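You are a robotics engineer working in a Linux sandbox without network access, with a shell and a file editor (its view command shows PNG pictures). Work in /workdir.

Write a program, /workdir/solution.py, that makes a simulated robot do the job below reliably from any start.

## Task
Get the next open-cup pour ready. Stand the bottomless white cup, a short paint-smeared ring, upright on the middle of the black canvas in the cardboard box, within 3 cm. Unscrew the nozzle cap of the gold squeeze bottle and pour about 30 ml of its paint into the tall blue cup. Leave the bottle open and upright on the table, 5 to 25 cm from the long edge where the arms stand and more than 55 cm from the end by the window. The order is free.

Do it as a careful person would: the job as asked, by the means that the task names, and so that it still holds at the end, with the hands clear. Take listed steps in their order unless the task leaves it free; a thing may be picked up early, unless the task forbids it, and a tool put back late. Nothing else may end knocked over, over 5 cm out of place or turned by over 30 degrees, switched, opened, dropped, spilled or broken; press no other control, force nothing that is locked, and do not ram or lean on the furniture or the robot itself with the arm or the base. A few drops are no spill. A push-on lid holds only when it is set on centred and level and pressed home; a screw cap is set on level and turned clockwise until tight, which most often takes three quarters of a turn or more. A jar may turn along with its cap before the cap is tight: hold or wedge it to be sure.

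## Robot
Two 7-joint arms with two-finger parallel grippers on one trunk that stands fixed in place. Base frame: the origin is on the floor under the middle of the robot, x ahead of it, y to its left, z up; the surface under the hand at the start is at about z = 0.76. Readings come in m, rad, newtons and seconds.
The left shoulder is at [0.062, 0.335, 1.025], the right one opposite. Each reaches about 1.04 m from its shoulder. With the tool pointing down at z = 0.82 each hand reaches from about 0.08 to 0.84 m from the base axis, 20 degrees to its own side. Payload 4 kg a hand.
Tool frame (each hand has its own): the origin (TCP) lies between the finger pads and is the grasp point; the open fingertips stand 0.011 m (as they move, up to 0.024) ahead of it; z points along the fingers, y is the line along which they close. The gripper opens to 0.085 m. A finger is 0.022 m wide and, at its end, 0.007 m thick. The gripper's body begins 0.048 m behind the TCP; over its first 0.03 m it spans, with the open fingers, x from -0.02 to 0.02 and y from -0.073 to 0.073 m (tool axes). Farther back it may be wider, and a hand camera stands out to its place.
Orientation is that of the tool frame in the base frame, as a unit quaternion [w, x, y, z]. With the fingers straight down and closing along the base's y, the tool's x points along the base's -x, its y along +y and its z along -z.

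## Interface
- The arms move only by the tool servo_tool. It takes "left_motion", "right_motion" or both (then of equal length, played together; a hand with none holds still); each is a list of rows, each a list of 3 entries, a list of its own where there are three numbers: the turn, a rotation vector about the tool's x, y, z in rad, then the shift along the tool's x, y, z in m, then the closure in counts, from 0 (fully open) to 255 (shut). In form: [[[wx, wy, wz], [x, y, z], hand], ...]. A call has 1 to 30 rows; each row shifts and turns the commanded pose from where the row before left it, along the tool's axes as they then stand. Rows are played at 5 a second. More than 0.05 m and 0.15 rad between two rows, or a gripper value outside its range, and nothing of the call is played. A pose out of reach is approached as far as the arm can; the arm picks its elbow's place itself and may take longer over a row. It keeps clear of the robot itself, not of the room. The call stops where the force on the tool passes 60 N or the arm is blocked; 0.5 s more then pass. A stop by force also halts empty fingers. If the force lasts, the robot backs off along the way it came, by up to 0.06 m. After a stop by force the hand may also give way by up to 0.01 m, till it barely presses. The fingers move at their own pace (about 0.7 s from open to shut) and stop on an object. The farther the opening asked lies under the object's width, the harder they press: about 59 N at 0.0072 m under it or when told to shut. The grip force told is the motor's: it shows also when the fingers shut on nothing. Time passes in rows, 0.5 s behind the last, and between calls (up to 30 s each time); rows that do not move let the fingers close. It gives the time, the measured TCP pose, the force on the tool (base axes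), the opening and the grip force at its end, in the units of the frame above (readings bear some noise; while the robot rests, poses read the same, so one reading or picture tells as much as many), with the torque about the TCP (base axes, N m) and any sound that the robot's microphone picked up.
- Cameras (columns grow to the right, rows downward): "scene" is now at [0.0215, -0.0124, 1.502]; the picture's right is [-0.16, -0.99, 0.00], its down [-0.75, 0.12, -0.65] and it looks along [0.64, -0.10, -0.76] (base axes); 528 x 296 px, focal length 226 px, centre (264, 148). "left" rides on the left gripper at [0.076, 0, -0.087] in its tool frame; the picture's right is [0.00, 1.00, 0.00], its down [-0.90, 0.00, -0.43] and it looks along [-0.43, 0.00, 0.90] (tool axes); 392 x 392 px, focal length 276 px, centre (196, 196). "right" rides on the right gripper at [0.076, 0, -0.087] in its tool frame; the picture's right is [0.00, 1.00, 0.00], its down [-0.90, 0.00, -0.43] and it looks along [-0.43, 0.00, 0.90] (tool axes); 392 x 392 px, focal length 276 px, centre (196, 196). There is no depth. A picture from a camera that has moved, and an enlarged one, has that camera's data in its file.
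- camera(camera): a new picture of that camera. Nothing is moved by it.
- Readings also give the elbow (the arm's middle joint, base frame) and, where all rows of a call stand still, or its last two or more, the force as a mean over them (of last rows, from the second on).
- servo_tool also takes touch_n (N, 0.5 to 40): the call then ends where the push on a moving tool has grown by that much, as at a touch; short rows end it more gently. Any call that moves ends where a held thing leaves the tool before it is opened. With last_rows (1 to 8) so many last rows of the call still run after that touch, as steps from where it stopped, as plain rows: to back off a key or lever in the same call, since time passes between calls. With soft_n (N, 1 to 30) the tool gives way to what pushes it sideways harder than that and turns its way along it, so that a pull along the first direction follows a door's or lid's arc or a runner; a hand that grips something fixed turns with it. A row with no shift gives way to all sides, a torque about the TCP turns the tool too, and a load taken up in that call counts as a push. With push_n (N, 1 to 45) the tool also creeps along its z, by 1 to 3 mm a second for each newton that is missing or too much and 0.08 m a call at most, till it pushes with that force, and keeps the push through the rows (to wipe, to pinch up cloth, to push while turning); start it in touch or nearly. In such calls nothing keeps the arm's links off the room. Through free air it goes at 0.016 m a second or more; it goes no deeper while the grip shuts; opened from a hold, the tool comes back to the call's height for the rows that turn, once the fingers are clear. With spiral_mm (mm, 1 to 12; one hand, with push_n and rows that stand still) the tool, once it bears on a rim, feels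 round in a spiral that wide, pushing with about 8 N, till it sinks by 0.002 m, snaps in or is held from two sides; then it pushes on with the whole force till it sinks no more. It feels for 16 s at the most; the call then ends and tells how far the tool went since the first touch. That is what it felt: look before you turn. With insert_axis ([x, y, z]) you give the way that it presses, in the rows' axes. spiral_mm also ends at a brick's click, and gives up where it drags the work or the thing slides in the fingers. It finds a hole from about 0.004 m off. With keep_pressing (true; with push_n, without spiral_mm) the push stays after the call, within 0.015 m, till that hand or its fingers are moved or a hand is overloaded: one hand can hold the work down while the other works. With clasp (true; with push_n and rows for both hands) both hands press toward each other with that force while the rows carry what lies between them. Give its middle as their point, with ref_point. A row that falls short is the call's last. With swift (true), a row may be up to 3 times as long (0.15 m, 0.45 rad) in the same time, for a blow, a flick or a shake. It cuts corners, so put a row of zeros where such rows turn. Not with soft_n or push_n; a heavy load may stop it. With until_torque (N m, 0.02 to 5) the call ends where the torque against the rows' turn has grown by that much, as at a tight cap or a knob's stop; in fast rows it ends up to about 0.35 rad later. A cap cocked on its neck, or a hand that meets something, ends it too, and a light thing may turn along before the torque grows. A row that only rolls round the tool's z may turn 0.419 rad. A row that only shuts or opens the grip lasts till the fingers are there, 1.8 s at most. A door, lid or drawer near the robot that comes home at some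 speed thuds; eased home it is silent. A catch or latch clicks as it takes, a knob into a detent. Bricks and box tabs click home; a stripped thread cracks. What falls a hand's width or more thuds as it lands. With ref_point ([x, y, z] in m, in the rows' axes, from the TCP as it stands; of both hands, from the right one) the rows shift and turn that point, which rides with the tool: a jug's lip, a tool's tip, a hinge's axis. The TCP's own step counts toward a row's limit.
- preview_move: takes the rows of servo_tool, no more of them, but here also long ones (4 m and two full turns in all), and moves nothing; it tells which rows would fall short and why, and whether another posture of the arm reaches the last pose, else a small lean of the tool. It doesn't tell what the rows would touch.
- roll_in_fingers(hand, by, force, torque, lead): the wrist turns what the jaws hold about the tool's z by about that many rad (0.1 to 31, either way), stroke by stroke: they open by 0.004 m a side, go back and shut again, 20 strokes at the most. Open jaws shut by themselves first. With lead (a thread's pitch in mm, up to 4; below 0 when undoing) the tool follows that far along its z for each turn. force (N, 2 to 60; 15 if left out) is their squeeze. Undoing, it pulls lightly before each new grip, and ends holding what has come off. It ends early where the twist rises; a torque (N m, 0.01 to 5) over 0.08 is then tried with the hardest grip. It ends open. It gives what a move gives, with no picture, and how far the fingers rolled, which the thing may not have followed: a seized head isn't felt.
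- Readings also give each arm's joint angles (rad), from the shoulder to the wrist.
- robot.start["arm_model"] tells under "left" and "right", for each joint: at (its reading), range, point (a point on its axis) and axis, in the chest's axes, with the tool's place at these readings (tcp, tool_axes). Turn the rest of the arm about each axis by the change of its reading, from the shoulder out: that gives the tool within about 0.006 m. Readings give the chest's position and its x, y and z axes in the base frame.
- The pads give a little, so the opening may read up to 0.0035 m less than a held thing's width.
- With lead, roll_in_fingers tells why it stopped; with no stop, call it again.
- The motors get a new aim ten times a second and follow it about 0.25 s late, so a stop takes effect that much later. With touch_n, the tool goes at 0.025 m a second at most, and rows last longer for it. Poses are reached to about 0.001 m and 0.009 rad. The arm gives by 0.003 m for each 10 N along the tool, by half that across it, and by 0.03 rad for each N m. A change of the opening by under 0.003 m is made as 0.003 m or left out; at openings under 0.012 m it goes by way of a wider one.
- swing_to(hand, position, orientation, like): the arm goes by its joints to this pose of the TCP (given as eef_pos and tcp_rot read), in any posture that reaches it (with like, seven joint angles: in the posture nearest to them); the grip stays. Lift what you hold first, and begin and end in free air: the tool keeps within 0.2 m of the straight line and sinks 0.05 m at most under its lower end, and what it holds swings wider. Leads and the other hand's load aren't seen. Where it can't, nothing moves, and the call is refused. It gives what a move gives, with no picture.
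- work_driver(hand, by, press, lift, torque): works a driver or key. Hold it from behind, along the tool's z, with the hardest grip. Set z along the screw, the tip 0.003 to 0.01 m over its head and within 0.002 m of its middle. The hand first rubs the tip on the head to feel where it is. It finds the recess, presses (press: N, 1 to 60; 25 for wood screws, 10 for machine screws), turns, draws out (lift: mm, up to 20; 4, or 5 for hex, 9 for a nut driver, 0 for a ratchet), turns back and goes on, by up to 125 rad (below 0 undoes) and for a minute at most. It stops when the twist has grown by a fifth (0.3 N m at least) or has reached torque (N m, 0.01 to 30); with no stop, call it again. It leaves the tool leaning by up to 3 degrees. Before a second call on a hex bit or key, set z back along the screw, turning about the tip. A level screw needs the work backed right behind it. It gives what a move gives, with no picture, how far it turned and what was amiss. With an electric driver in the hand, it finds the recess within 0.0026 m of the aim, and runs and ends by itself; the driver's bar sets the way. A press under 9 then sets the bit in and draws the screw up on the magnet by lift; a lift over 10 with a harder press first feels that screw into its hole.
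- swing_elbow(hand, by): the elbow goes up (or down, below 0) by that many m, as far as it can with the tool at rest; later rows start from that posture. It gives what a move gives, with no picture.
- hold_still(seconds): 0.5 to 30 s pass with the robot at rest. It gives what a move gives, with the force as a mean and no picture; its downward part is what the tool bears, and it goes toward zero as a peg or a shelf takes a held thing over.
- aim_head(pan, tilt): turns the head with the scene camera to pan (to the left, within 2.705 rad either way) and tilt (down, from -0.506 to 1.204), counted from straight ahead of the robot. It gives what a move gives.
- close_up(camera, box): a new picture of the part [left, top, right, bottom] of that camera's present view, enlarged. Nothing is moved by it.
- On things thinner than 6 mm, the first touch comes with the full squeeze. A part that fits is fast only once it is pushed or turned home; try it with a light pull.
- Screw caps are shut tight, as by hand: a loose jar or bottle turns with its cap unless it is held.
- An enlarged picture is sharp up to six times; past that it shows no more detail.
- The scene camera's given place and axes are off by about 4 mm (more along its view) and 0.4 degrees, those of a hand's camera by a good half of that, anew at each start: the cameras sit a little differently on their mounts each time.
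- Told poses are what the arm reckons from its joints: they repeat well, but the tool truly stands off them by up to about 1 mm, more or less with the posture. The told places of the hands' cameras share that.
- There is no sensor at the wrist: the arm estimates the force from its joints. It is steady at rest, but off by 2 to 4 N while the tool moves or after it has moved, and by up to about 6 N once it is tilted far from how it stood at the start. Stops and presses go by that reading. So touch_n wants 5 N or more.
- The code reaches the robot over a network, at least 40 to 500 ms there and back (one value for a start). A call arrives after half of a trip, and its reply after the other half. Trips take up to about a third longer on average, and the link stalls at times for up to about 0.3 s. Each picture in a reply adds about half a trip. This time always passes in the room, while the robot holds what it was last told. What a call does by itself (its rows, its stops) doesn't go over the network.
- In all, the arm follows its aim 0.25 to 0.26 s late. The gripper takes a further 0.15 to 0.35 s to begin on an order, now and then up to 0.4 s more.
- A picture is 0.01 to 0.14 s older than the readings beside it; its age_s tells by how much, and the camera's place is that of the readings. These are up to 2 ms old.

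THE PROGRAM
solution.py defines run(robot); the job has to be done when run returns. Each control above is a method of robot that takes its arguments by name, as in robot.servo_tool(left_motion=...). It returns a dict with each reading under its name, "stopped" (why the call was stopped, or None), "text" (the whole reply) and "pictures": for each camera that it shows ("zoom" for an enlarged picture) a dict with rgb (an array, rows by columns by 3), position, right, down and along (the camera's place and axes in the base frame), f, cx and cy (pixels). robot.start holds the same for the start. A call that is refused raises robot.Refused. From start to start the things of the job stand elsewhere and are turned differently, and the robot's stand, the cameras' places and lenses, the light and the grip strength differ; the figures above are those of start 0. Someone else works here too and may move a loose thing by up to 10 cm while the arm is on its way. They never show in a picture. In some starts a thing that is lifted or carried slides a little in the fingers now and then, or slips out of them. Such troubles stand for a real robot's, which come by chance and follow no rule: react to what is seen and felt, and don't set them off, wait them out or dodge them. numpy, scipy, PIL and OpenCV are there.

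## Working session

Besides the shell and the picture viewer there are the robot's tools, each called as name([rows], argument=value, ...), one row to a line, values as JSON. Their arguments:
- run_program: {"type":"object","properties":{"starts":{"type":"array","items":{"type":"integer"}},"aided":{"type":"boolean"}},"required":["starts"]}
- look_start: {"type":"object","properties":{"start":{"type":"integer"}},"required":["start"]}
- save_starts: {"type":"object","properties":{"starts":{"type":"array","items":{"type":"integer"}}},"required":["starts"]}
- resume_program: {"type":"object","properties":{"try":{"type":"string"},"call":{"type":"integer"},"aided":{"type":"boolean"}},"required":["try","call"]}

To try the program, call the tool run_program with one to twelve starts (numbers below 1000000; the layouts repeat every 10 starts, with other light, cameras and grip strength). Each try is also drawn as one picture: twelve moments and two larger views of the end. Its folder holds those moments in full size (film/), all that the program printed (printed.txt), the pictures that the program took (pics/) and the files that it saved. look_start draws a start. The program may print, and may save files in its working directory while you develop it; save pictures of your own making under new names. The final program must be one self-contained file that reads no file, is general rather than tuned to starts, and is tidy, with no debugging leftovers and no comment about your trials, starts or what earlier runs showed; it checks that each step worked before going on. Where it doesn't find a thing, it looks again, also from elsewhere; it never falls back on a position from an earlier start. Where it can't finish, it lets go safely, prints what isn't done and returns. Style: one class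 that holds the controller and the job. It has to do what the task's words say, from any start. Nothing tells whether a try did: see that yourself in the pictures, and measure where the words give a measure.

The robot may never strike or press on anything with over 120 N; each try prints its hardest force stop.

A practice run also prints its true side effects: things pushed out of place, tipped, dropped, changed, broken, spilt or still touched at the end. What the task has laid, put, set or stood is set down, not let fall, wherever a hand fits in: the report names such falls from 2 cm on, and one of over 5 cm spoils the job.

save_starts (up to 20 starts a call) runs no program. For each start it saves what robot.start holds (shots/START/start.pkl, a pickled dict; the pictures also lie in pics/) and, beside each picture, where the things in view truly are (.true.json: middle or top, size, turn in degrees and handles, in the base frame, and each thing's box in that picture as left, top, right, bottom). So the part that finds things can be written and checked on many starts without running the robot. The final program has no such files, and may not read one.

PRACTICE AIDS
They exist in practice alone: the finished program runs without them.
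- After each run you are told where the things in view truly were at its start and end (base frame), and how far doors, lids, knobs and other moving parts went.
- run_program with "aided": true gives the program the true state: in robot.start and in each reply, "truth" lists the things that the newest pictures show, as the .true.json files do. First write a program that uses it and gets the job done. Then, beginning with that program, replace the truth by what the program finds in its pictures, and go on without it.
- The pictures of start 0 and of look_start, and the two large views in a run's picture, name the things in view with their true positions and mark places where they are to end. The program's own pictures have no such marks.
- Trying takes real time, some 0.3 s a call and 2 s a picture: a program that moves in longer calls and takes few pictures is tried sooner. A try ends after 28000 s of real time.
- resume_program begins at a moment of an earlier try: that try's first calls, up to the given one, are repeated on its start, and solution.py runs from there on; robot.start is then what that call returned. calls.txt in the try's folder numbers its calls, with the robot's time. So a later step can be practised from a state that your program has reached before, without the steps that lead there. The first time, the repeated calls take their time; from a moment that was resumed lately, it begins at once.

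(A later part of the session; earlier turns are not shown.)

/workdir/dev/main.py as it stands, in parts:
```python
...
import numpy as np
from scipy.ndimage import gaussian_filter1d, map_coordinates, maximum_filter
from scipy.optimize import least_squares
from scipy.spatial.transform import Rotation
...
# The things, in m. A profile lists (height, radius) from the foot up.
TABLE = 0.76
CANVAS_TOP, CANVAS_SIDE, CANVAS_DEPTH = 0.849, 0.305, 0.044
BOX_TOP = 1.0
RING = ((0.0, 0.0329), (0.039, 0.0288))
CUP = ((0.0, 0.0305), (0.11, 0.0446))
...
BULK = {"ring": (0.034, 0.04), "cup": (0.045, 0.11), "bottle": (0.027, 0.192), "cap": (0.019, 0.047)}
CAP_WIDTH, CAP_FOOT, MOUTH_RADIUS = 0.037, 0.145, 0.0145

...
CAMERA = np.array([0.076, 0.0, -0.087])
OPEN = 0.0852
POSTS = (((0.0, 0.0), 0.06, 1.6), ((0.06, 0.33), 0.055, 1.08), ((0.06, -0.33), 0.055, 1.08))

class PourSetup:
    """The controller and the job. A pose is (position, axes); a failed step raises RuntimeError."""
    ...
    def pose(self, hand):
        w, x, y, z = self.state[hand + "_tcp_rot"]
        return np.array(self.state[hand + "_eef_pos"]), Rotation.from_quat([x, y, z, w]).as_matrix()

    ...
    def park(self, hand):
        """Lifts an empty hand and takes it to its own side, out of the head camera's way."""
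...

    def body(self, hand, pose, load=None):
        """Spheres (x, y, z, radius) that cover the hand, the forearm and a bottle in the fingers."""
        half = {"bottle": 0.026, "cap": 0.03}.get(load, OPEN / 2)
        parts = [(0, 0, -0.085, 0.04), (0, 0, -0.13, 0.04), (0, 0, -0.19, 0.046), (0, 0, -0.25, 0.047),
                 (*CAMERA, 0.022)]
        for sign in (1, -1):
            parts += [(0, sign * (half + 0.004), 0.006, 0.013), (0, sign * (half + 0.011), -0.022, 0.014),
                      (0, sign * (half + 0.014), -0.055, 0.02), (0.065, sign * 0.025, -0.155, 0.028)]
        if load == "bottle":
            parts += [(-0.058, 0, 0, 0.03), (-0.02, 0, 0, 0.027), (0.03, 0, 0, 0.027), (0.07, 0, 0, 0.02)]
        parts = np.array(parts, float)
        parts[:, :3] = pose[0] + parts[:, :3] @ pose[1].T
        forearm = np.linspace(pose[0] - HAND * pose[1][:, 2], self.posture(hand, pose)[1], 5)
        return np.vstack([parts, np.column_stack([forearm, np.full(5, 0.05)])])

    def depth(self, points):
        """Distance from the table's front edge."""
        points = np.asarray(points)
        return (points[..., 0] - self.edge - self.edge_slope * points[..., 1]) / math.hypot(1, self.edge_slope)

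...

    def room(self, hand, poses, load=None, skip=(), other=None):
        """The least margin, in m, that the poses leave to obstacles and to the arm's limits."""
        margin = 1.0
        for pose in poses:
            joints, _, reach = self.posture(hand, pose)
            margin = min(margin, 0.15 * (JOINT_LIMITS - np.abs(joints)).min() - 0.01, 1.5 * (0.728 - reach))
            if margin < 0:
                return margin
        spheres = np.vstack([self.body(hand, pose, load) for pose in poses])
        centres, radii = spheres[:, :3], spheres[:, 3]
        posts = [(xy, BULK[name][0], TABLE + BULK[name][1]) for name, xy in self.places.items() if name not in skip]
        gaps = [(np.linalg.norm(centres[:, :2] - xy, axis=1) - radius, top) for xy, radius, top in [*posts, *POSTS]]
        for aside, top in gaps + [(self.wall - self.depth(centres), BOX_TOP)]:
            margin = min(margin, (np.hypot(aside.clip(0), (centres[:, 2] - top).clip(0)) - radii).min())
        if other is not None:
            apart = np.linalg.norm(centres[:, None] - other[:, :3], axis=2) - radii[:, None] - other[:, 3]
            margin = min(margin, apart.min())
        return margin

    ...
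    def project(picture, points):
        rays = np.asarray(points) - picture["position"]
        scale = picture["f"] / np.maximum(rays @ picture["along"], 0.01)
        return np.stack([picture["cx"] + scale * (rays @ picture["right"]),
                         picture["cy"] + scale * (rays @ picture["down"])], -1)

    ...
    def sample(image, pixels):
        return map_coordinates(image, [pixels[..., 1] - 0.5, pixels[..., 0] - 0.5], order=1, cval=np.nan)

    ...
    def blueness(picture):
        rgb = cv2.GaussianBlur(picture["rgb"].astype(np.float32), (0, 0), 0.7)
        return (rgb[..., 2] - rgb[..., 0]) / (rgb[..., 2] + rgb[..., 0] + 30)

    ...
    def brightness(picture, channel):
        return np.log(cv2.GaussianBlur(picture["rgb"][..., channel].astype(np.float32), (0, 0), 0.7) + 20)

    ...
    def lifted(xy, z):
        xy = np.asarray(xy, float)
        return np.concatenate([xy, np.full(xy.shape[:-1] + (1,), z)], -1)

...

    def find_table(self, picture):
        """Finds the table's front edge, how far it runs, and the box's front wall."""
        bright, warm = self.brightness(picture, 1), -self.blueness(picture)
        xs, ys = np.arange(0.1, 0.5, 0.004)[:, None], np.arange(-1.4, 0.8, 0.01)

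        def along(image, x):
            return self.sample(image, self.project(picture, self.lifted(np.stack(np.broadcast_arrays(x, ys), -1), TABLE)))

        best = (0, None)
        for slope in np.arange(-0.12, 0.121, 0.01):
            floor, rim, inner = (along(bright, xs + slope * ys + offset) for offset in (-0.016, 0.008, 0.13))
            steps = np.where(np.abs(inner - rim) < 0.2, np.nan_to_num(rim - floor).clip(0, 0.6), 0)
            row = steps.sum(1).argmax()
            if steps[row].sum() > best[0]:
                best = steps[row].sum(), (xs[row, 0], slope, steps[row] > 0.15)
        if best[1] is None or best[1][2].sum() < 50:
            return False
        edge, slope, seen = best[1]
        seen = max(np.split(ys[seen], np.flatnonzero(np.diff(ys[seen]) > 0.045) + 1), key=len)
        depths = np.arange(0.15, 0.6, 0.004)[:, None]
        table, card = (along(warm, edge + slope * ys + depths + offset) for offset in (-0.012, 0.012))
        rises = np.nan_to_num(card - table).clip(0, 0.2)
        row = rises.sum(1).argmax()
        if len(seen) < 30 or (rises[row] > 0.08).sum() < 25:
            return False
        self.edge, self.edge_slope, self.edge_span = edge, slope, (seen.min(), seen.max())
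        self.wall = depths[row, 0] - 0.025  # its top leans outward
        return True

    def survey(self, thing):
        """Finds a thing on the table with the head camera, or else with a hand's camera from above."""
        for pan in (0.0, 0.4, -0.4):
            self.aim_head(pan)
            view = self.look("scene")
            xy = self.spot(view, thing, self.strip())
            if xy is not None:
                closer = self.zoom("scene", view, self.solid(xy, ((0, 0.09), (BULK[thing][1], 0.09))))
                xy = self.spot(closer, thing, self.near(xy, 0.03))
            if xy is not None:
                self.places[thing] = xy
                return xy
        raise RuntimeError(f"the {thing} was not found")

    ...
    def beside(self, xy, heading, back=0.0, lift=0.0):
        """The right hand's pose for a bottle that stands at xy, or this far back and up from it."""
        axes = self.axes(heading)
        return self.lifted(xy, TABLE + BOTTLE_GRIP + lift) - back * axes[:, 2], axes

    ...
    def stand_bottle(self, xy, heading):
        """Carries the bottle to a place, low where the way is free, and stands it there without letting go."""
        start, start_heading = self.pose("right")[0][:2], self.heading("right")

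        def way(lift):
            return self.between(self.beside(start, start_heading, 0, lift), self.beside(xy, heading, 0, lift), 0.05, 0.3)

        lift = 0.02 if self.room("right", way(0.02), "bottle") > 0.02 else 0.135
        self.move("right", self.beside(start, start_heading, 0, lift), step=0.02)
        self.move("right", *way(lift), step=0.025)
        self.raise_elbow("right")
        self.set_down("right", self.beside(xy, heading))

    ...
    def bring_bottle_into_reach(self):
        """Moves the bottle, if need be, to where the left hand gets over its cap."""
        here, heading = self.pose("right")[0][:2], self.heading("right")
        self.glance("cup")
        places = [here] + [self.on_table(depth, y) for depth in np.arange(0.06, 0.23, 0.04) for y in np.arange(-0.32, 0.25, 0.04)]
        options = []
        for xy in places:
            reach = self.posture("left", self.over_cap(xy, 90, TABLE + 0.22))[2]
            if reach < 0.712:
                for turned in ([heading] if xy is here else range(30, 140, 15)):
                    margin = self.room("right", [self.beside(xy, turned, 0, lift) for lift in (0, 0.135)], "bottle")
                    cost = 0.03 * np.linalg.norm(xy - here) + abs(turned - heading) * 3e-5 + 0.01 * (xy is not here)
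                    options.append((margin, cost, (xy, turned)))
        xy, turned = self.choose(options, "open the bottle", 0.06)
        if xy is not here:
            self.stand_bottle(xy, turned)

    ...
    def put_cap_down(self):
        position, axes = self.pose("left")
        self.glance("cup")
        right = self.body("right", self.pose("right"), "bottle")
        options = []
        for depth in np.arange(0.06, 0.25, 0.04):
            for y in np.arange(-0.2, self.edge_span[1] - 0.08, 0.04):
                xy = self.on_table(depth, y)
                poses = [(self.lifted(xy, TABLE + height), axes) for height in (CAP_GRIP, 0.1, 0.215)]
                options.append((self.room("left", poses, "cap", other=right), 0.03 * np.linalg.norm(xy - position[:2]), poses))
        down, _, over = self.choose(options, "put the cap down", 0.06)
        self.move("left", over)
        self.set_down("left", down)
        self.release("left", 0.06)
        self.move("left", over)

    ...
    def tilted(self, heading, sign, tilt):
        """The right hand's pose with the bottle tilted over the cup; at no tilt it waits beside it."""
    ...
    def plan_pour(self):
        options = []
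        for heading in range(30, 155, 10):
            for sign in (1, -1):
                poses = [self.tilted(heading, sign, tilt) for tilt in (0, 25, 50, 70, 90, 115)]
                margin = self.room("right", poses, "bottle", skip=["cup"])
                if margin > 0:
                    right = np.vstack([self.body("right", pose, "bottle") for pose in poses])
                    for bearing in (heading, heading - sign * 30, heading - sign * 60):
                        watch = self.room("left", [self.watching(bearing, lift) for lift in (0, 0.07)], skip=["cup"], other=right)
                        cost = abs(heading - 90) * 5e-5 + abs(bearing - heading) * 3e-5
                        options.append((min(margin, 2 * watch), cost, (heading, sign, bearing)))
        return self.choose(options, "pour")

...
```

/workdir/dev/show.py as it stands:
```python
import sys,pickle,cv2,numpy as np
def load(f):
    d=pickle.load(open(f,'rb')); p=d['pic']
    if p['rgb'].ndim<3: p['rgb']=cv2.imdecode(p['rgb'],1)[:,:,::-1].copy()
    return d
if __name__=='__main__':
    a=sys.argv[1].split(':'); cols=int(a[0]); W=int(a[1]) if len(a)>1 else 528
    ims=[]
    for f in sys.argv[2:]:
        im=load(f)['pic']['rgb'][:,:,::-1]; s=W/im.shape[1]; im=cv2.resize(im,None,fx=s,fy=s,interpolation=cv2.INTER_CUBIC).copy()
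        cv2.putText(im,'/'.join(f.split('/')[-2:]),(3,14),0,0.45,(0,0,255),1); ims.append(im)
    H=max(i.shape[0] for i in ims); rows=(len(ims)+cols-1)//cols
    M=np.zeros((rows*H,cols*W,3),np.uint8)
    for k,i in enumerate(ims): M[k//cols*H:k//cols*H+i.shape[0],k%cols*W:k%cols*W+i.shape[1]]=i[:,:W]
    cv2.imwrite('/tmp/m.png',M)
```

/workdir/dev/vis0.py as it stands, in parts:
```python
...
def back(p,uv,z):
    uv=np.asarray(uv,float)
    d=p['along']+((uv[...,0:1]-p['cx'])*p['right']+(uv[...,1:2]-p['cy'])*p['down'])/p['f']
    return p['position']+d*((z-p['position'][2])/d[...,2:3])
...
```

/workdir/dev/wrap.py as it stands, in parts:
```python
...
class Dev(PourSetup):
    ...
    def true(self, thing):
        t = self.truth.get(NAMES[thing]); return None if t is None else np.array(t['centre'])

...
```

```bash
cd /workdir/dev; python3 - <<'E'
from show import load
import numpy as np, cv2
from main import *
from vis0 import back
class R: start=None
s=PourSetup(R)
d=load('../runs/009_start27/p027.pkl'); p=d['pic']
print(back(p,np.array([[52,5],[160,220],[265,405],[390,625]])*392/700,0.76))
for k,v in d['truth'].items(): print(k,{a:b for a,b in v.items() if a!='name'})
E
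```

```text
[[0.2739 0.5149 0.76  ]
 [0.2724 0.3384 0.76  ]
 [0.2756 0.2331 0.76  ]
 [0.2785 0.1425 0.76  ]]
bottomless plastic cup {'centre': [0.311, 0.228, 0.779], 'size': [0.067, 0.067, 0.039], 'yaw': 114.0, 'tilt': 0, 'foot_top_z': [0.76, 0.799]}
wet black canvas {'centre': [0.918, 0.047, 0.827], 'size': [0.305, 0.305, 0.044], 'yaw': -48.0, 'tilt': 0, 'foot_top_z': [0.805, 0.849]}
gold paint bottle {'centre': [0.503, 0.001, 0.839], 'size': [0.052, 0.052, 0.158], 'yaw': 133.0, 'tilt': 0, 'foot_top_z': [0.76, 0.918]}
blue rinsing cup {'centre': [0.33, 0.336, 0.815], 'size': [0.089, 0.087, 0.11], 'yaw': 85.0, 'tilt': 0, 'foot_top_z': [0.76, 0.87]}
table front edge {'top': [0.405, -0.15, 0.76], 'size': [1.24, 0.25], 'yaw': -90.0}
gold paint bottle nozzle cap {'centre': [0.503, 0.001, 0.928], 'size': [0.037, 0.037, 0.046], 'yaw': 133.0, 'tilt': 0, 'foot_top_z': [0.905, 0.951]}
black paint bottle nozzle cap {'centre': [0.7, -0.36, 0.978], 'size': [0.051, 0.051, 0.046], 'yaw': -105.0, 'tilt': 0, 'foot_top_z': [0.955, 1.001]}
black paint bottle {'centre': [0.7, -0.36, 0.864], 'size': [0.075, 0.075, 0.208], 'yaw': -105.0, 'tilt': 0, 'foot_top_z': [0.76, 0.968]}
white mixing cup {'centre': [0.65, -0.61, 0.808], 'size': [0.083, 0.081, 0.095], 'yaw': -90.0, 'tilt': 0, 'foot_top_z': [0.76, 0.855]}
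```

```bash
cd /workdir/dev; python3 - <<'E'
import re
s=open('main.py').read()
a=s.index('    def find_table(self, picture):'); b=s.index('    def survey(self, thing):')
s=s[:a]+'''    def find_table(self, picture):
        """Finds the table's front edge, how far it runs, and the foot of the box's front wall."""
        def along(image, x, z):
            return self.sample(image, self.project(picture, self.lifted(np.stack(np.broadcast_arrays(x, ys), -1), z)))

        warm = -self.blueness(picture)
        wood = self.brightness(picture, 1) + 3 * warm
        xs, ys = np.arange(0.1, 0.5, 0.003)[:, None], np.arange(-1.4, 0.8, 0.01)
        lines = []
        for slope in np.arange(-0.12, 0.121, 0.01):
            floor, rim, inner = (along(wood, xs + slope * ys + offset, TABLE - SLAB) for offset in (-0.008, 0.008, 0.1))
            steps = np.where(np.abs(inner - rim) < 0.25, np.nan_to_num(rim - floor).clip(0, 0.8), 0)
            row = steps.sum(1).argmax()
            lines.append((steps[row].sum(), xs[row, 0], slope, ys[median_filter(steps[row], 9) > 0.15]))
        _, edge, slope, seen = max(lines, key=lambda line: line[0])
        depths = np.arange(0.15, 0.6, 0.003)[:, None]
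        table, card = (along(warm, edge + slope * ys + depths + offset, TABLE) for offset in (-0.007, 0.007))
        rises = np.nan_to_num(card - table).clip(0, 0.3)
        row = rises.sum(1).argmax()
        if len(seen) < 50 or (rises[row] > 0.08).sum() < 25:
            return False
        self.edge, self.edge_slope, self.edge_span, self.wall = edge, slope, (seen.min(), seen.max()), depths[row, 0]
        return True

'''+s[b:]
s=s.replace('TABLE = 0.76\n','TABLE, SLAB = 0.76, 0.03\n').replace('maximum_filter\n','maximum_filter, median_filter\n',1)
open('main.py','w').write(s)
E
cat > t4.py <<'E'
import sys,json,time,glob
from main import *
from vis0 import load
import show
np.set_printoptions(precision=3,suppress=True,linewidth=200)
class R: start=None
def test(name,p,z):
    j=PourSetup(R); ok=j.find_table(p); e=z['top'][0]-0.125
    print(name,ok,np.array([j.edge-e,j.edge_slope,*j.edge_span,j.wall+j.edge-e]) if ok else '',round(e,3),round(z['top'][1]-0.62,2),round(z['top'][1]+0.62,2))
for i in range(20):
    t={x['name']:x for x in json.load(open(f'../shots/{i%10}/pics/000_scene.true.json'))['things']}
    test(i,load(f'../shots/{i}/start.pkl')['pictures']['scene'],t['table front edge'])
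for f in sorted(glob.glob('../runs/*/p006.pkl')):
    d=show.load(f); test(f,d['pic'],d['truth']['table front edge'])
E
python3 t4.py
```

```text
0 True [ 0.    -0.    -0.88   0.54   0.318] 0.28 -0.77 0.47
1 True [ 0.   -0.   -0.78  0.41  0.3 ] 0.28 -0.87 0.37
2 True [ 0.    -0.    -0.79   0.48   0.315] 0.28 -0.82 0.42
3 True [ 0.    -0.    -0.75   0.55   0.321] 0.28 -0.77 0.47
4 True [-0.005 -0.    -0.74   0.49   0.298] 0.33 -0.82 0.42
5 True [-0.004  0.01  -0.79   0.42   0.299] 0.23 -0.87 0.37
6 True [ 0.002 -0.    -0.71   0.53   0.305] 0.23 -0.77 0.47
7 True [-0.003 -0.    -0.65   0.54   0.306] 0.28 -0.77 0.47
8 True [ 0.002 -0.    -0.75   0.48   0.338] 0.23 -0.82 0.42
9 True [-0.001  0.01  -0.6    0.55   0.302] 0.23 -0.77 0.47
10 True [-0.006 -0.01  -0.79   0.51   0.315] 0.28 -0.77 0.47
11 True [ 0.    -0.    -0.77   0.44   0.303] 0.28 -0.87 0.37
12 True [-0.006 -0.    -0.78   0.49   0.3  ] 0.28 -0.82 0.42
13 True [-0.012 -0.    -0.82   0.5    0.306] 0.28 -0.77 0.47
14 True [ 0.004 -0.    -0.99   0.48   0.307] 0.33 -0.82 0.42
15 True [-0.004 -0.    -0.91   0.43   0.332] 0.23 -0.87 0.37
16 True [-0.001  0.01  -0.69   0.54   0.299] 0.23 -0.77 0.47
17 True [-0.006 -0.    -0.69   0.52   0.303] 0.28 -0.77 0.47
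18 True [-0.004 -0.    -0.6    0.48   0.296] 0.23 -0.82 0.42
19 True [-0.007 -0.    -0.63   0.53   0.29 ] 0.23 -0.77 0.47
../runs/009_start21/p006.pkl True [-0.012 -0.    -0.96   0.43   0.303] 0.28 -0.87 0.37
../runs/009_start27/p006.pkl True [-0.006 -0.    -0.9    0.54   0.309] 0.28 -0.77 0.47
```

```bash
cd /workdir/dev; python3 - <<'E'
s=open('main.py').read()
a=s.index('        depths = np.arange(0.15, 0.6, 0.003)[:, None]'); b=s.index('    def survey(self, thing):')
s=s[:a]+'''        depths = np.arange(0.1, 0.6, 0.003)
        tints = along(warm, edge + slope * ys + depths[:, None], TABLE)
        cardboard = (tints > np.nanmedian(tints[0]) + 0.08).sum(1) > 35
        if len(seen) < 50 or not cardboard.any():
            return False
        self.edge, self.edge_slope, self.edge_span = edge, slope, (seen.min(), seen.max())
        self.wall = depths[cardboard.argmax()]
        return True

'''+s[b:]
open('main.py','w').write(s)
E
python3 t4.py; python3 - <<'E'
import sys; sys.path.insert(0,'/workdir/dev')
from show import load
import glob,cv2,numpy as np
for f in sorted(glob.glob('/workdir/runs/009_start2*/p0*.pkl')):
    d=load(f)
    if d['cam']!='scene': print(f,d['cam'],d['who'],d['s'][d['cam']+'_eef_pos'])
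E
```

```text
0 True [ 0.    -0.    -0.88   0.54   0.304] 0.28 -0.77 0.47
1 True [ 0.    -0.    -0.78   0.41   0.298] 0.28 -0.87 0.37
2 True [ 0.    -0.    -0.79   0.48   0.304] 0.28 -0.82 0.42
3 True [ 0.    -0.    -0.75   0.55   0.307] 0.28 -0.77 0.47
4 True [-0.005 -0.    -0.74   0.49   0.293] 0.33 -0.82 0.42
5 True [-0.004  0.01  -0.79   0.42   0.297] 0.23 -0.87 0.37
6 True [ 0.002 -0.    -0.71   0.53   0.303] 0.23 -0.77 0.47
7 True [-0.003 -0.    -0.65   0.54   0.295] 0.28 -0.77 0.47
8 True [ 0.002 -0.    -0.75   0.48   0.306] 0.23 -0.82 0.42
9 True [-0.001  0.01  -0.6    0.55   0.306] 0.23 -0.77 0.47
10 True [-0.006 -0.01  -0.79   0.51   0.295] 0.28 -0.77 0.47
11 True [ 0.    -0.    -0.77   0.44   0.301] 0.28 -0.87 0.37
12 True [-0.006 -0.    -0.78   0.49   0.292] 0.28 -0.82 0.42
13 True [-0.012 -0.    -0.82   0.5    0.286] 0.28 -0.77 0.47
14 True [ 0.004 -0.    -0.99   0.48   0.302] 0.33 -0.82 0.42
15 True [-0.004 -0.    -0.91   0.43   0.297] 0.23 -0.87 0.37
16 True [-0.001  0.01  -0.69   0.54   0.303] 0.23 -0.77 0.47
17 True [-0.006 -0.    -0.69   0.52   0.289] 0.28 -0.77 0.47
18 True [-0.004 -0.    -0.6    0.48   0.3  ] 0.23 -0.82 0.42
19 True [-0.007 -0.    -0.63   0.53   0.297] 0.23 -0.77 0.47
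../runs/009_start21/p006.pkl True [-0.012 -0.    -0.96   0.43   0.289] 0.28 -0.87 0.37
../runs/009_start27/p006.pkl True [-0.006 -0.    -0.9    0.54   0.292] 0.28 -0.77 0.47
/workdir/runs/009_start21/p017.pkl left ['_run_module_as_main', '_run_code', 'look'] [0.3799, 0.4597, 1.1504]
/workdir/runs/009_start21/p018.pkl right ['_run_module_as_main', '_run_code', 'look'] [0.42, -0.4799, 1.1499]
/workdir/runs/009_start21/p030.pkl left ['_run_module_as_main', '_run_code', 'look'] [0.3799, 0.4597, 1.1504]
/workdir/runs/009_start21/p031.pkl right ['_run_module_as_main', '_run_code', 'look'] [0.42, -0.4799, 1.1499]
/workdir/runs/009_start21/p043.pkl left ['_run_module_as_main', '_run_code', 'look'] [0.3799, 0.4597, 1.1504]
/workdir/runs/009_start21/p044.pkl right ['_run_module_as_main', '_run_code', 'look'] [0.42, -0.4799, 1.1499]
/workdir/runs/009_start21/p051.pkl right ['grip_bottle', 'track', 'look'] [0.3089, -0.5362, 0.8652]
/workdir/runs/009_start21/p053.pkl right ['grip_bottle', 'track', 'look'] [0.3511, -0.5083, 0.8347]
/workdir/runs/009_start21/p055.pkl right ['grip_bottle', 'track', 'look'] [0.3867, -0.4872, 0.8345]
/workdir/runs/009_start21/p058.pkl right ['_run_code', 'grip_bottle', 'look'] [0.448, -0.4525, 0.8359]
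/workdir/runs/009_start21/p066.pkl left ['_run_code', 'unscrew', 'look'] [0.4027, -0.1613, 0.9815]
/workdir/runs/009_start21/p067.pkl right ['_run_code', 'unscrew', 'look'] [0.4028, -0.1602, 0.8358]
/workdir/runs/009_start21/p073.pkl right ['_run_code', 'unscrew', 'look'] [0.4027, -0.16, 0.8358]
/workdir/runs/009_start27/p014.pkl left ['_run_module_as_main', '_run_code', 'look'] [0.3803, 0.4604, 1.1502]
/workdir/runs/009_start27/p015.pkl right ['_run_module_as_main', '_run_code', 'look'] [0.4203, -0.4796, 1.15]
/workdir/runs/009_start27/p025.pkl left ['pick_ring', 'track', 'look'] [0.2622, 0.1497, 0.8711]
/workdir/runs/009_start27/p027.pkl left ['pick_ring', 'track', 'look'] [0.2844, 0.1805, 0.8354]
/workdir/runs/009_start27/p033.pkl left ['_run_module_as_main', '_run_code', 'look'] [0.3124, 0.2286, 0.7849]
/workdir/runs/009_start27/p034.pkl right ['_run_module_as_main', '_run_code', 'look'] [0.4202, -0.4796, 1.15]
/workdir/runs/009_start27/p044.pkl left ['pick_ring', 'track', 'look'] [0.2633, 0.149, 0.8714]
/workdir/runs/009_start27/p046.pkl left ['pick_ring', 'track', 'look'] [0.285, 0.18, 0.8355]
/workdir/runs/009_start27/p052.pkl left ['_run_module_as_main', '_run_code', 'look'] [0.3126, 0.2283, 0.786]
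/workdir/runs/009_start27/p053.pkl right ['_run_module_as_main', '_run_code', 'look'] [0.4202, -0.4796, 1.15]
/workdir/runs/009_start27/p060.pkl left ['_run_module_as_main', '_run_code', 'look'] [0.3805, 0.46, 1.1498]
/workdir/runs/009_start27/p061.pkl right ['_run_module_as_main', '_run_code', 'look'] [0.4202, -0.4796, 1.15]
/workdir/runs/009_start27/p066.pkl left ['_run_module_as_main', '_run_code', 'look'] [0.3805, 0.46, 1.1498]
/workdir/runs/009_start27/p067.pkl right ['_run_module_as_main', '_run_code', 'look'] [0.4202, -0.4796, 1.15]
/workdir/runs/009_start27/p072.pkl left ['_run_module_as_main', '_run_code', 'look'] [0.3805, 0.46, 1.1498]
/workdir/runs/009_start27/p073.pkl right ['_run_module_as_main', '_run_code', 'look'] [0.4202, -0.4796, 1.15]
/workdir/runs/009_start27/p081.pkl left ['_run_code', 'unscrew', 'look'] [0.4078, -0.1595, 0.9817]
/workdir/runs/009_start27/p082.pkl right ['_run_code', 'unscrew', 'look'] [0.4081, -0.1596, 0.8295]
```

```bash
cd /workdir/dev; R=../runs/009_start21; python3 show.py 4:392 $R/p017.pkl $R/p018.pkl $R/p053.pkl $R/p058.pkl $R/p066.pkl $R/p067.pkl $R/p073.pkl ../runs/009_start27/p014.pkl
```

```text
(no output)
```

View /tmp/m.png

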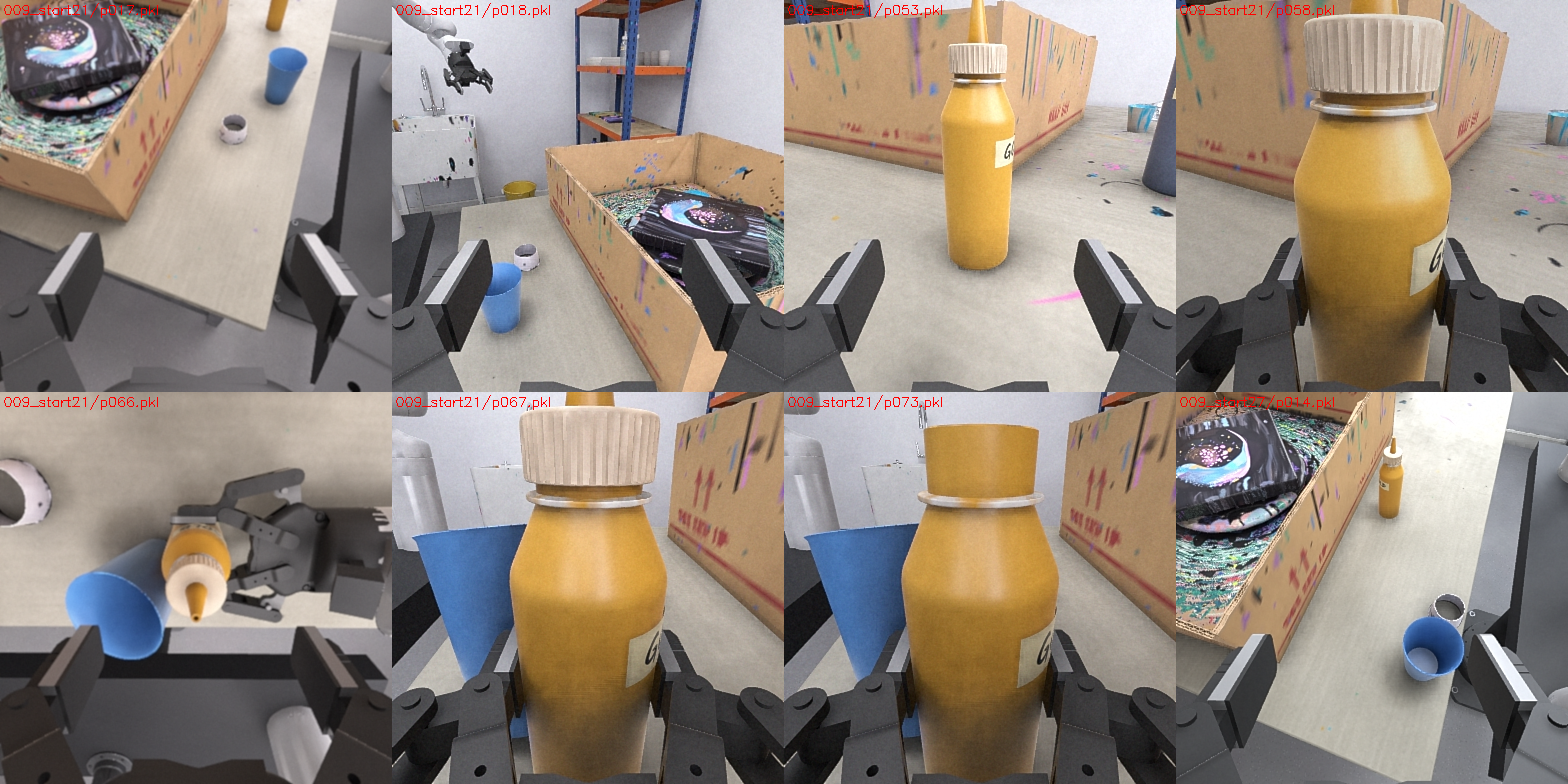

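```bash
cd /workdir/dev; cp main.py main_v1.py; python3 - <<'E'
s=open('main.py').read()
def rep(a,b,n=1):
    global s
    assert s.count(a)>=1,a
    s=s.replace(a,b,n)
def cut(a,b,new):
    global s
    i=s.index(a); j=s.index(b,i); s=s[:i]+new+s[j:]
rep('BOX_TOP = 1.0\n','BOX_TOP, BOX_LEAN = 1.0, 0.11\n')
rep('OPEN = 0.0852\n','OPEN, AROUND_BOTTLE, AROUND_CAP = 0.0852, 0.075, 0.06\n')
cut('    def body(self, hand, pose, load=None):','        parts = [(0, 0, -0.085','''    def body(self, hand, pose, opening=OPEN):
        """Spheres (x, y, z, radius) that cover the hand, the forearm and, at its width, the bottle."""
        half = opening / 2
''')
rep('if load == "bottle":','if opening == BOTTLE_WIDTH:')
rep('CAP_WIDTH, CAP_FOOT, MOUTH_RADIUS = 0.037, 0.145, 0.0145','RING_WIDTH, BOTTLE_WIDTH, CAP_WIDTH = 0.061, 0.0515, 0.037\nCAP_FOOT, MOUTH_RADIUS = 0.145, 0.0145')
rep('def room(self, hand, poses, load=None, skip=(), other=None):','def room(self, hand, poses, opening=OPEN, skip=(), other=None):')
rep('self.body(hand, pose, load) for pose in poses','self.body(hand, pose, opening) for pose in poses')
rep('''        for aside, top in gaps + [(self.wall - self.depth(centres), BOX_TOP)]:''','''        wall = self.wall - BOX_LEAN * (centres[:, 2].clip(TABLE, BOX_TOP) - TABLE)
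        for aside, top in gaps + [(wall - self.depth(centres), BOX_TOP)]:''')
s=s.replace('], "bottle")','], BOTTLE_WIDTH)').replace('way(0.02), "bottle")','way(0.02), BOTTLE_WIDTH)').replace('self.pose("right"), "bottle")','self.pose("right"), BOTTLE_WIDTH)').replace('poses, "cap", other','poses, AROUND_CAP, other').replace('poses, "bottle", skip','poses, BOTTLE_WIDTH, skip').replace('pose, "bottle") for','pose, BOTTLE_WIDTH) for')
open('main.py','w').write(s)
E
cat > t5.py <<'E'
import sys,time
from main import *
np.set_printoptions(precision=3,suppress=True,linewidth=200)
class R: start=None
L=[((.386,.329),(.44,.029),(.437,-.163),.28,.047,.52),((.442,.029),(.371,-.135),(.447,-.452),.28,-.053,.42),((.467,.422),(.322,.12),(.458,-.101),.28,-.003,.47),((.384,.336),(.388,.067),(.362,-.232),.28,.047,.52),((.554,.163),(.38,-.013),(.404,-.318),.33,-.003,.47),((.288,.269),(.359,-.11),(.413,-.493),.23,-.053,.42),((.449,.114),(.261,.194),(.341,-.166),.23,.047,.52),((.311,.228),(.33,.336),(.503,.001),.28,.047,.52),((.406,.308),(.315,-.016),(.356,-.217),.23,-.003,.47),((.463,.165),(.456,-.128),(.33,-.369),.23,.047,.52)]
def job(i):
    j=PourSetup(R); l=L[i]; j.places={k:np.array(v) for k,v in zip(('ring','cup','bottle'),l)}
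    j.edge=l[3]; j.edge_slope=0; j.wall=0.3; j.edge_span=(-0.9,l[5]); j.canvas=np.array([l[3]+0.638,l[4]]); j.mouth=np.array([0.083,0,0]); return j
if __name__=='__main__':
  for i in range(10):
    j=job(i); j.places.pop('ring'); xy=j.places['bottle']
    print(i,'bottle',np.array([j.room('right',[j.beside(xy,h,b,l) for b,l in ((0.15,0.25),(0.15,0.1),(0.15,0),(0.08,0),(0,0))],AROUND_BOTTLE,skip=['bottle']) for h in range(-20,170,10)]))
E
python3 t5.py
```

```text
0 bottle [-0.05  -0.05  -0.033 -0.058 -0.058 -0.058 -0.058 -0.027  0.007  0.033  0.019  0.004 -0.014 -0.033 -0.053 -0.076 -0.096 -0.108 -0.124]
1 bottle [-0.058 -0.058 -0.057 -0.022  0.011  0.031  0.017  0.001 -0.016 -0.035 -0.056 -0.078 -0.098 -0.11  -0.122 -0.155 -0.182 -0.199 -0.207]
2 bottle [-0.05  -0.05  -0.009 -0.046 -0.058 -0.058 -0.058 -0.047 -0.01   0.026  0.032  0.017 -0.001 -0.02  -0.042 -0.065 -0.083 -0.105 -0.16 ]
3 bottle [-0.05  -0.011 -0.034 -0.051 -0.056 -0.046 -0.026 -0.003  0.014  0.017  0.003 -0.011 -0.026 -0.041 -0.059 -0.077 -0.096 -0.117 -0.133]
4 bottle [-0.031 -0.055 -0.058 -0.058 -0.043 -0.017  0.01   0.024  0.011 -0.003 -0.019 -0.035 -0.053 -0.072 -0.093 -0.115 -0.127 -0.138 -0.149]
5 bottle [-0.058 -0.058 -0.03   0.001  0.033  0.019  0.004 -0.012 -0.03  -0.049 -0.071 -0.093 -0.109 -0.12  -0.132 -0.151 -0.17  -0.18  -0.181]
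6 bottle [-0.05  -0.05  -0.007 -0.031 -0.051 -0.058 -0.053 -0.034 -0.01   0.011  0.02   0.007 -0.007 -0.022 -0.038 -0.055 -0.074 -0.093 -0.114]
7 bottle [-0.041 -0.05  -0.05  -0.002 -0.038 -0.058 -0.058 -0.052 -0.016  0.015  0.008 -0.014 -0.05  -0.002 -0.025 -0.048 -0.105 -0.181 -0.249]
8 bottle [-0.05  -0.004 -0.027 -0.046 -0.056 -0.05  -0.033 -0.01   0.008  0.02   0.007 -0.006 -0.021 -0.037 -0.053 -0.071 -0.09  -0.11  -0.131]
9 bottle [-0.026 -0.033 -0.031 -0.019 -0.002  0.003  0.016  0.005 -0.008 -0.021 -0.034 -0.049 -0.064 -0.079 -0.095 -0.112 -0.128 -0.145 -0.161]
```

```bash
cd /workdir/dev; cat main.py > ../solution.py; cat >> ../solution.py <<'E'


def run(robot):
    import pickle
    j = PourSetup(robot); j.park("right"); j.park("left"); j.mouth = np.array([0.083, 0, 0])
    def rows(poses):
        now = j.pose("right"); out = []
        for p, a in poses:
            out.append([Rotation.from_matrix(now[1].T @ a).as_rotvec().tolist(), (now[1].T @ (p - now[0])).tolist(), 0]); now = p, a
        return out
    res = []
    for xy in ((0.33, -0.37), (0.45, -0.45), (0.34, -0.17), (0.45, -0.15), (0.5, 0.0), (0.3, 0.0)):
        for h in range(0, 151, 15):
            poses = [j.beside(xy, h, b, l) for b, l in ((0.1, 0.2), (0.1, 0), (0, 0))]
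            try: t = robot.preview_move(right_motion=rows(poses))["text"]
            except Exception as e: t = repr(e)
            res.append(("grip", xy, h, 0, t))
    for xy in ((0.33, 0.33), (0.26, 0.19), (0.45, -0.13), (0.32, -0.02)):
        j.places["cup"] = np.array(xy)
        for h in range(45, 140, 15):
            for sign in (1, -1):
                poses = [j.tilted(h, sign, t) for t in (0, 50, 90, 115)]
                try: t = robot.preview_move(right_motion=rows(poses))["text"]
                except Exception as e: t = repr(e)
                res.append(("pour", xy, h, sign, t))
    pickle.dump(res, open("prev.pkl", "wb"))
    print(res[0][-1]); print(res[5][-1])
E
```

```text
(no output)
```

run_program(starts=[0], aided=true)

```text
start 0: the program ran to its end; ended at 70 s after 126 calls; force stops 0; side effects: none; picture: runs/010_start0/film.png
truly, at the start (base frame, m): bottomless plastic cup middle [0.386, 0.329, 0.779], turned -85.0 degrees; wet black canvas middle [0.918, 0.047, 0.827], turned -48.0 degrees; gold paint bottle middle [0.437, -0.163, 0.839], turned 24.0 degrees; blue rinsing cup middle [0.44, 0.029, 0.815], turned -139.0 degrees; table front edge top [0.405, -0.15, 0.76], turned -90.0 degrees; gold paint bottle nozzle cap middle [0.437, -0.163, 0.928], turned 24.0 degrees
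truly, at the end (base frame, m): bottomless plastic cup middle [0.386, 0.329, 0.779], turned -85.0 degrees; wet black canvas middle [0.918, 0.047, 0.827], turned -48.0 degrees; gold paint bottle middle [0.437, -0.163, 0.839], turned 24.0 degrees; blue rinsing cup middle [0.44, 0.029, 0.815], turned -139.0 degrees; table front edge top [0.405, -0.15, 0.76], turned -90.0 degrees; black paint bottle nozzle cap middle [0.7, -0.502, 0.978], turned -105.0 degrees; gold paint bottle nozzle cap middle [0.437, -0.163, 0.928], turned 24.0 degrees; black paint bottle middle [0.7, -0.502, 0.864], turned -105.0 degrees; white mixing cup middle [0.65, -0.61, 0.808], turned -90.0 degrees
right hand would fall short: row 1, 2, 3 (row 1: joint 4 at its end (1 is at the shoulder); short by 0.1 m and 0.489 rad; no clear posture reaches the last pose from here; it does with the tool turned by [0.0, 0.0, 0.524] rad about the base axes)
every row is in reach
```

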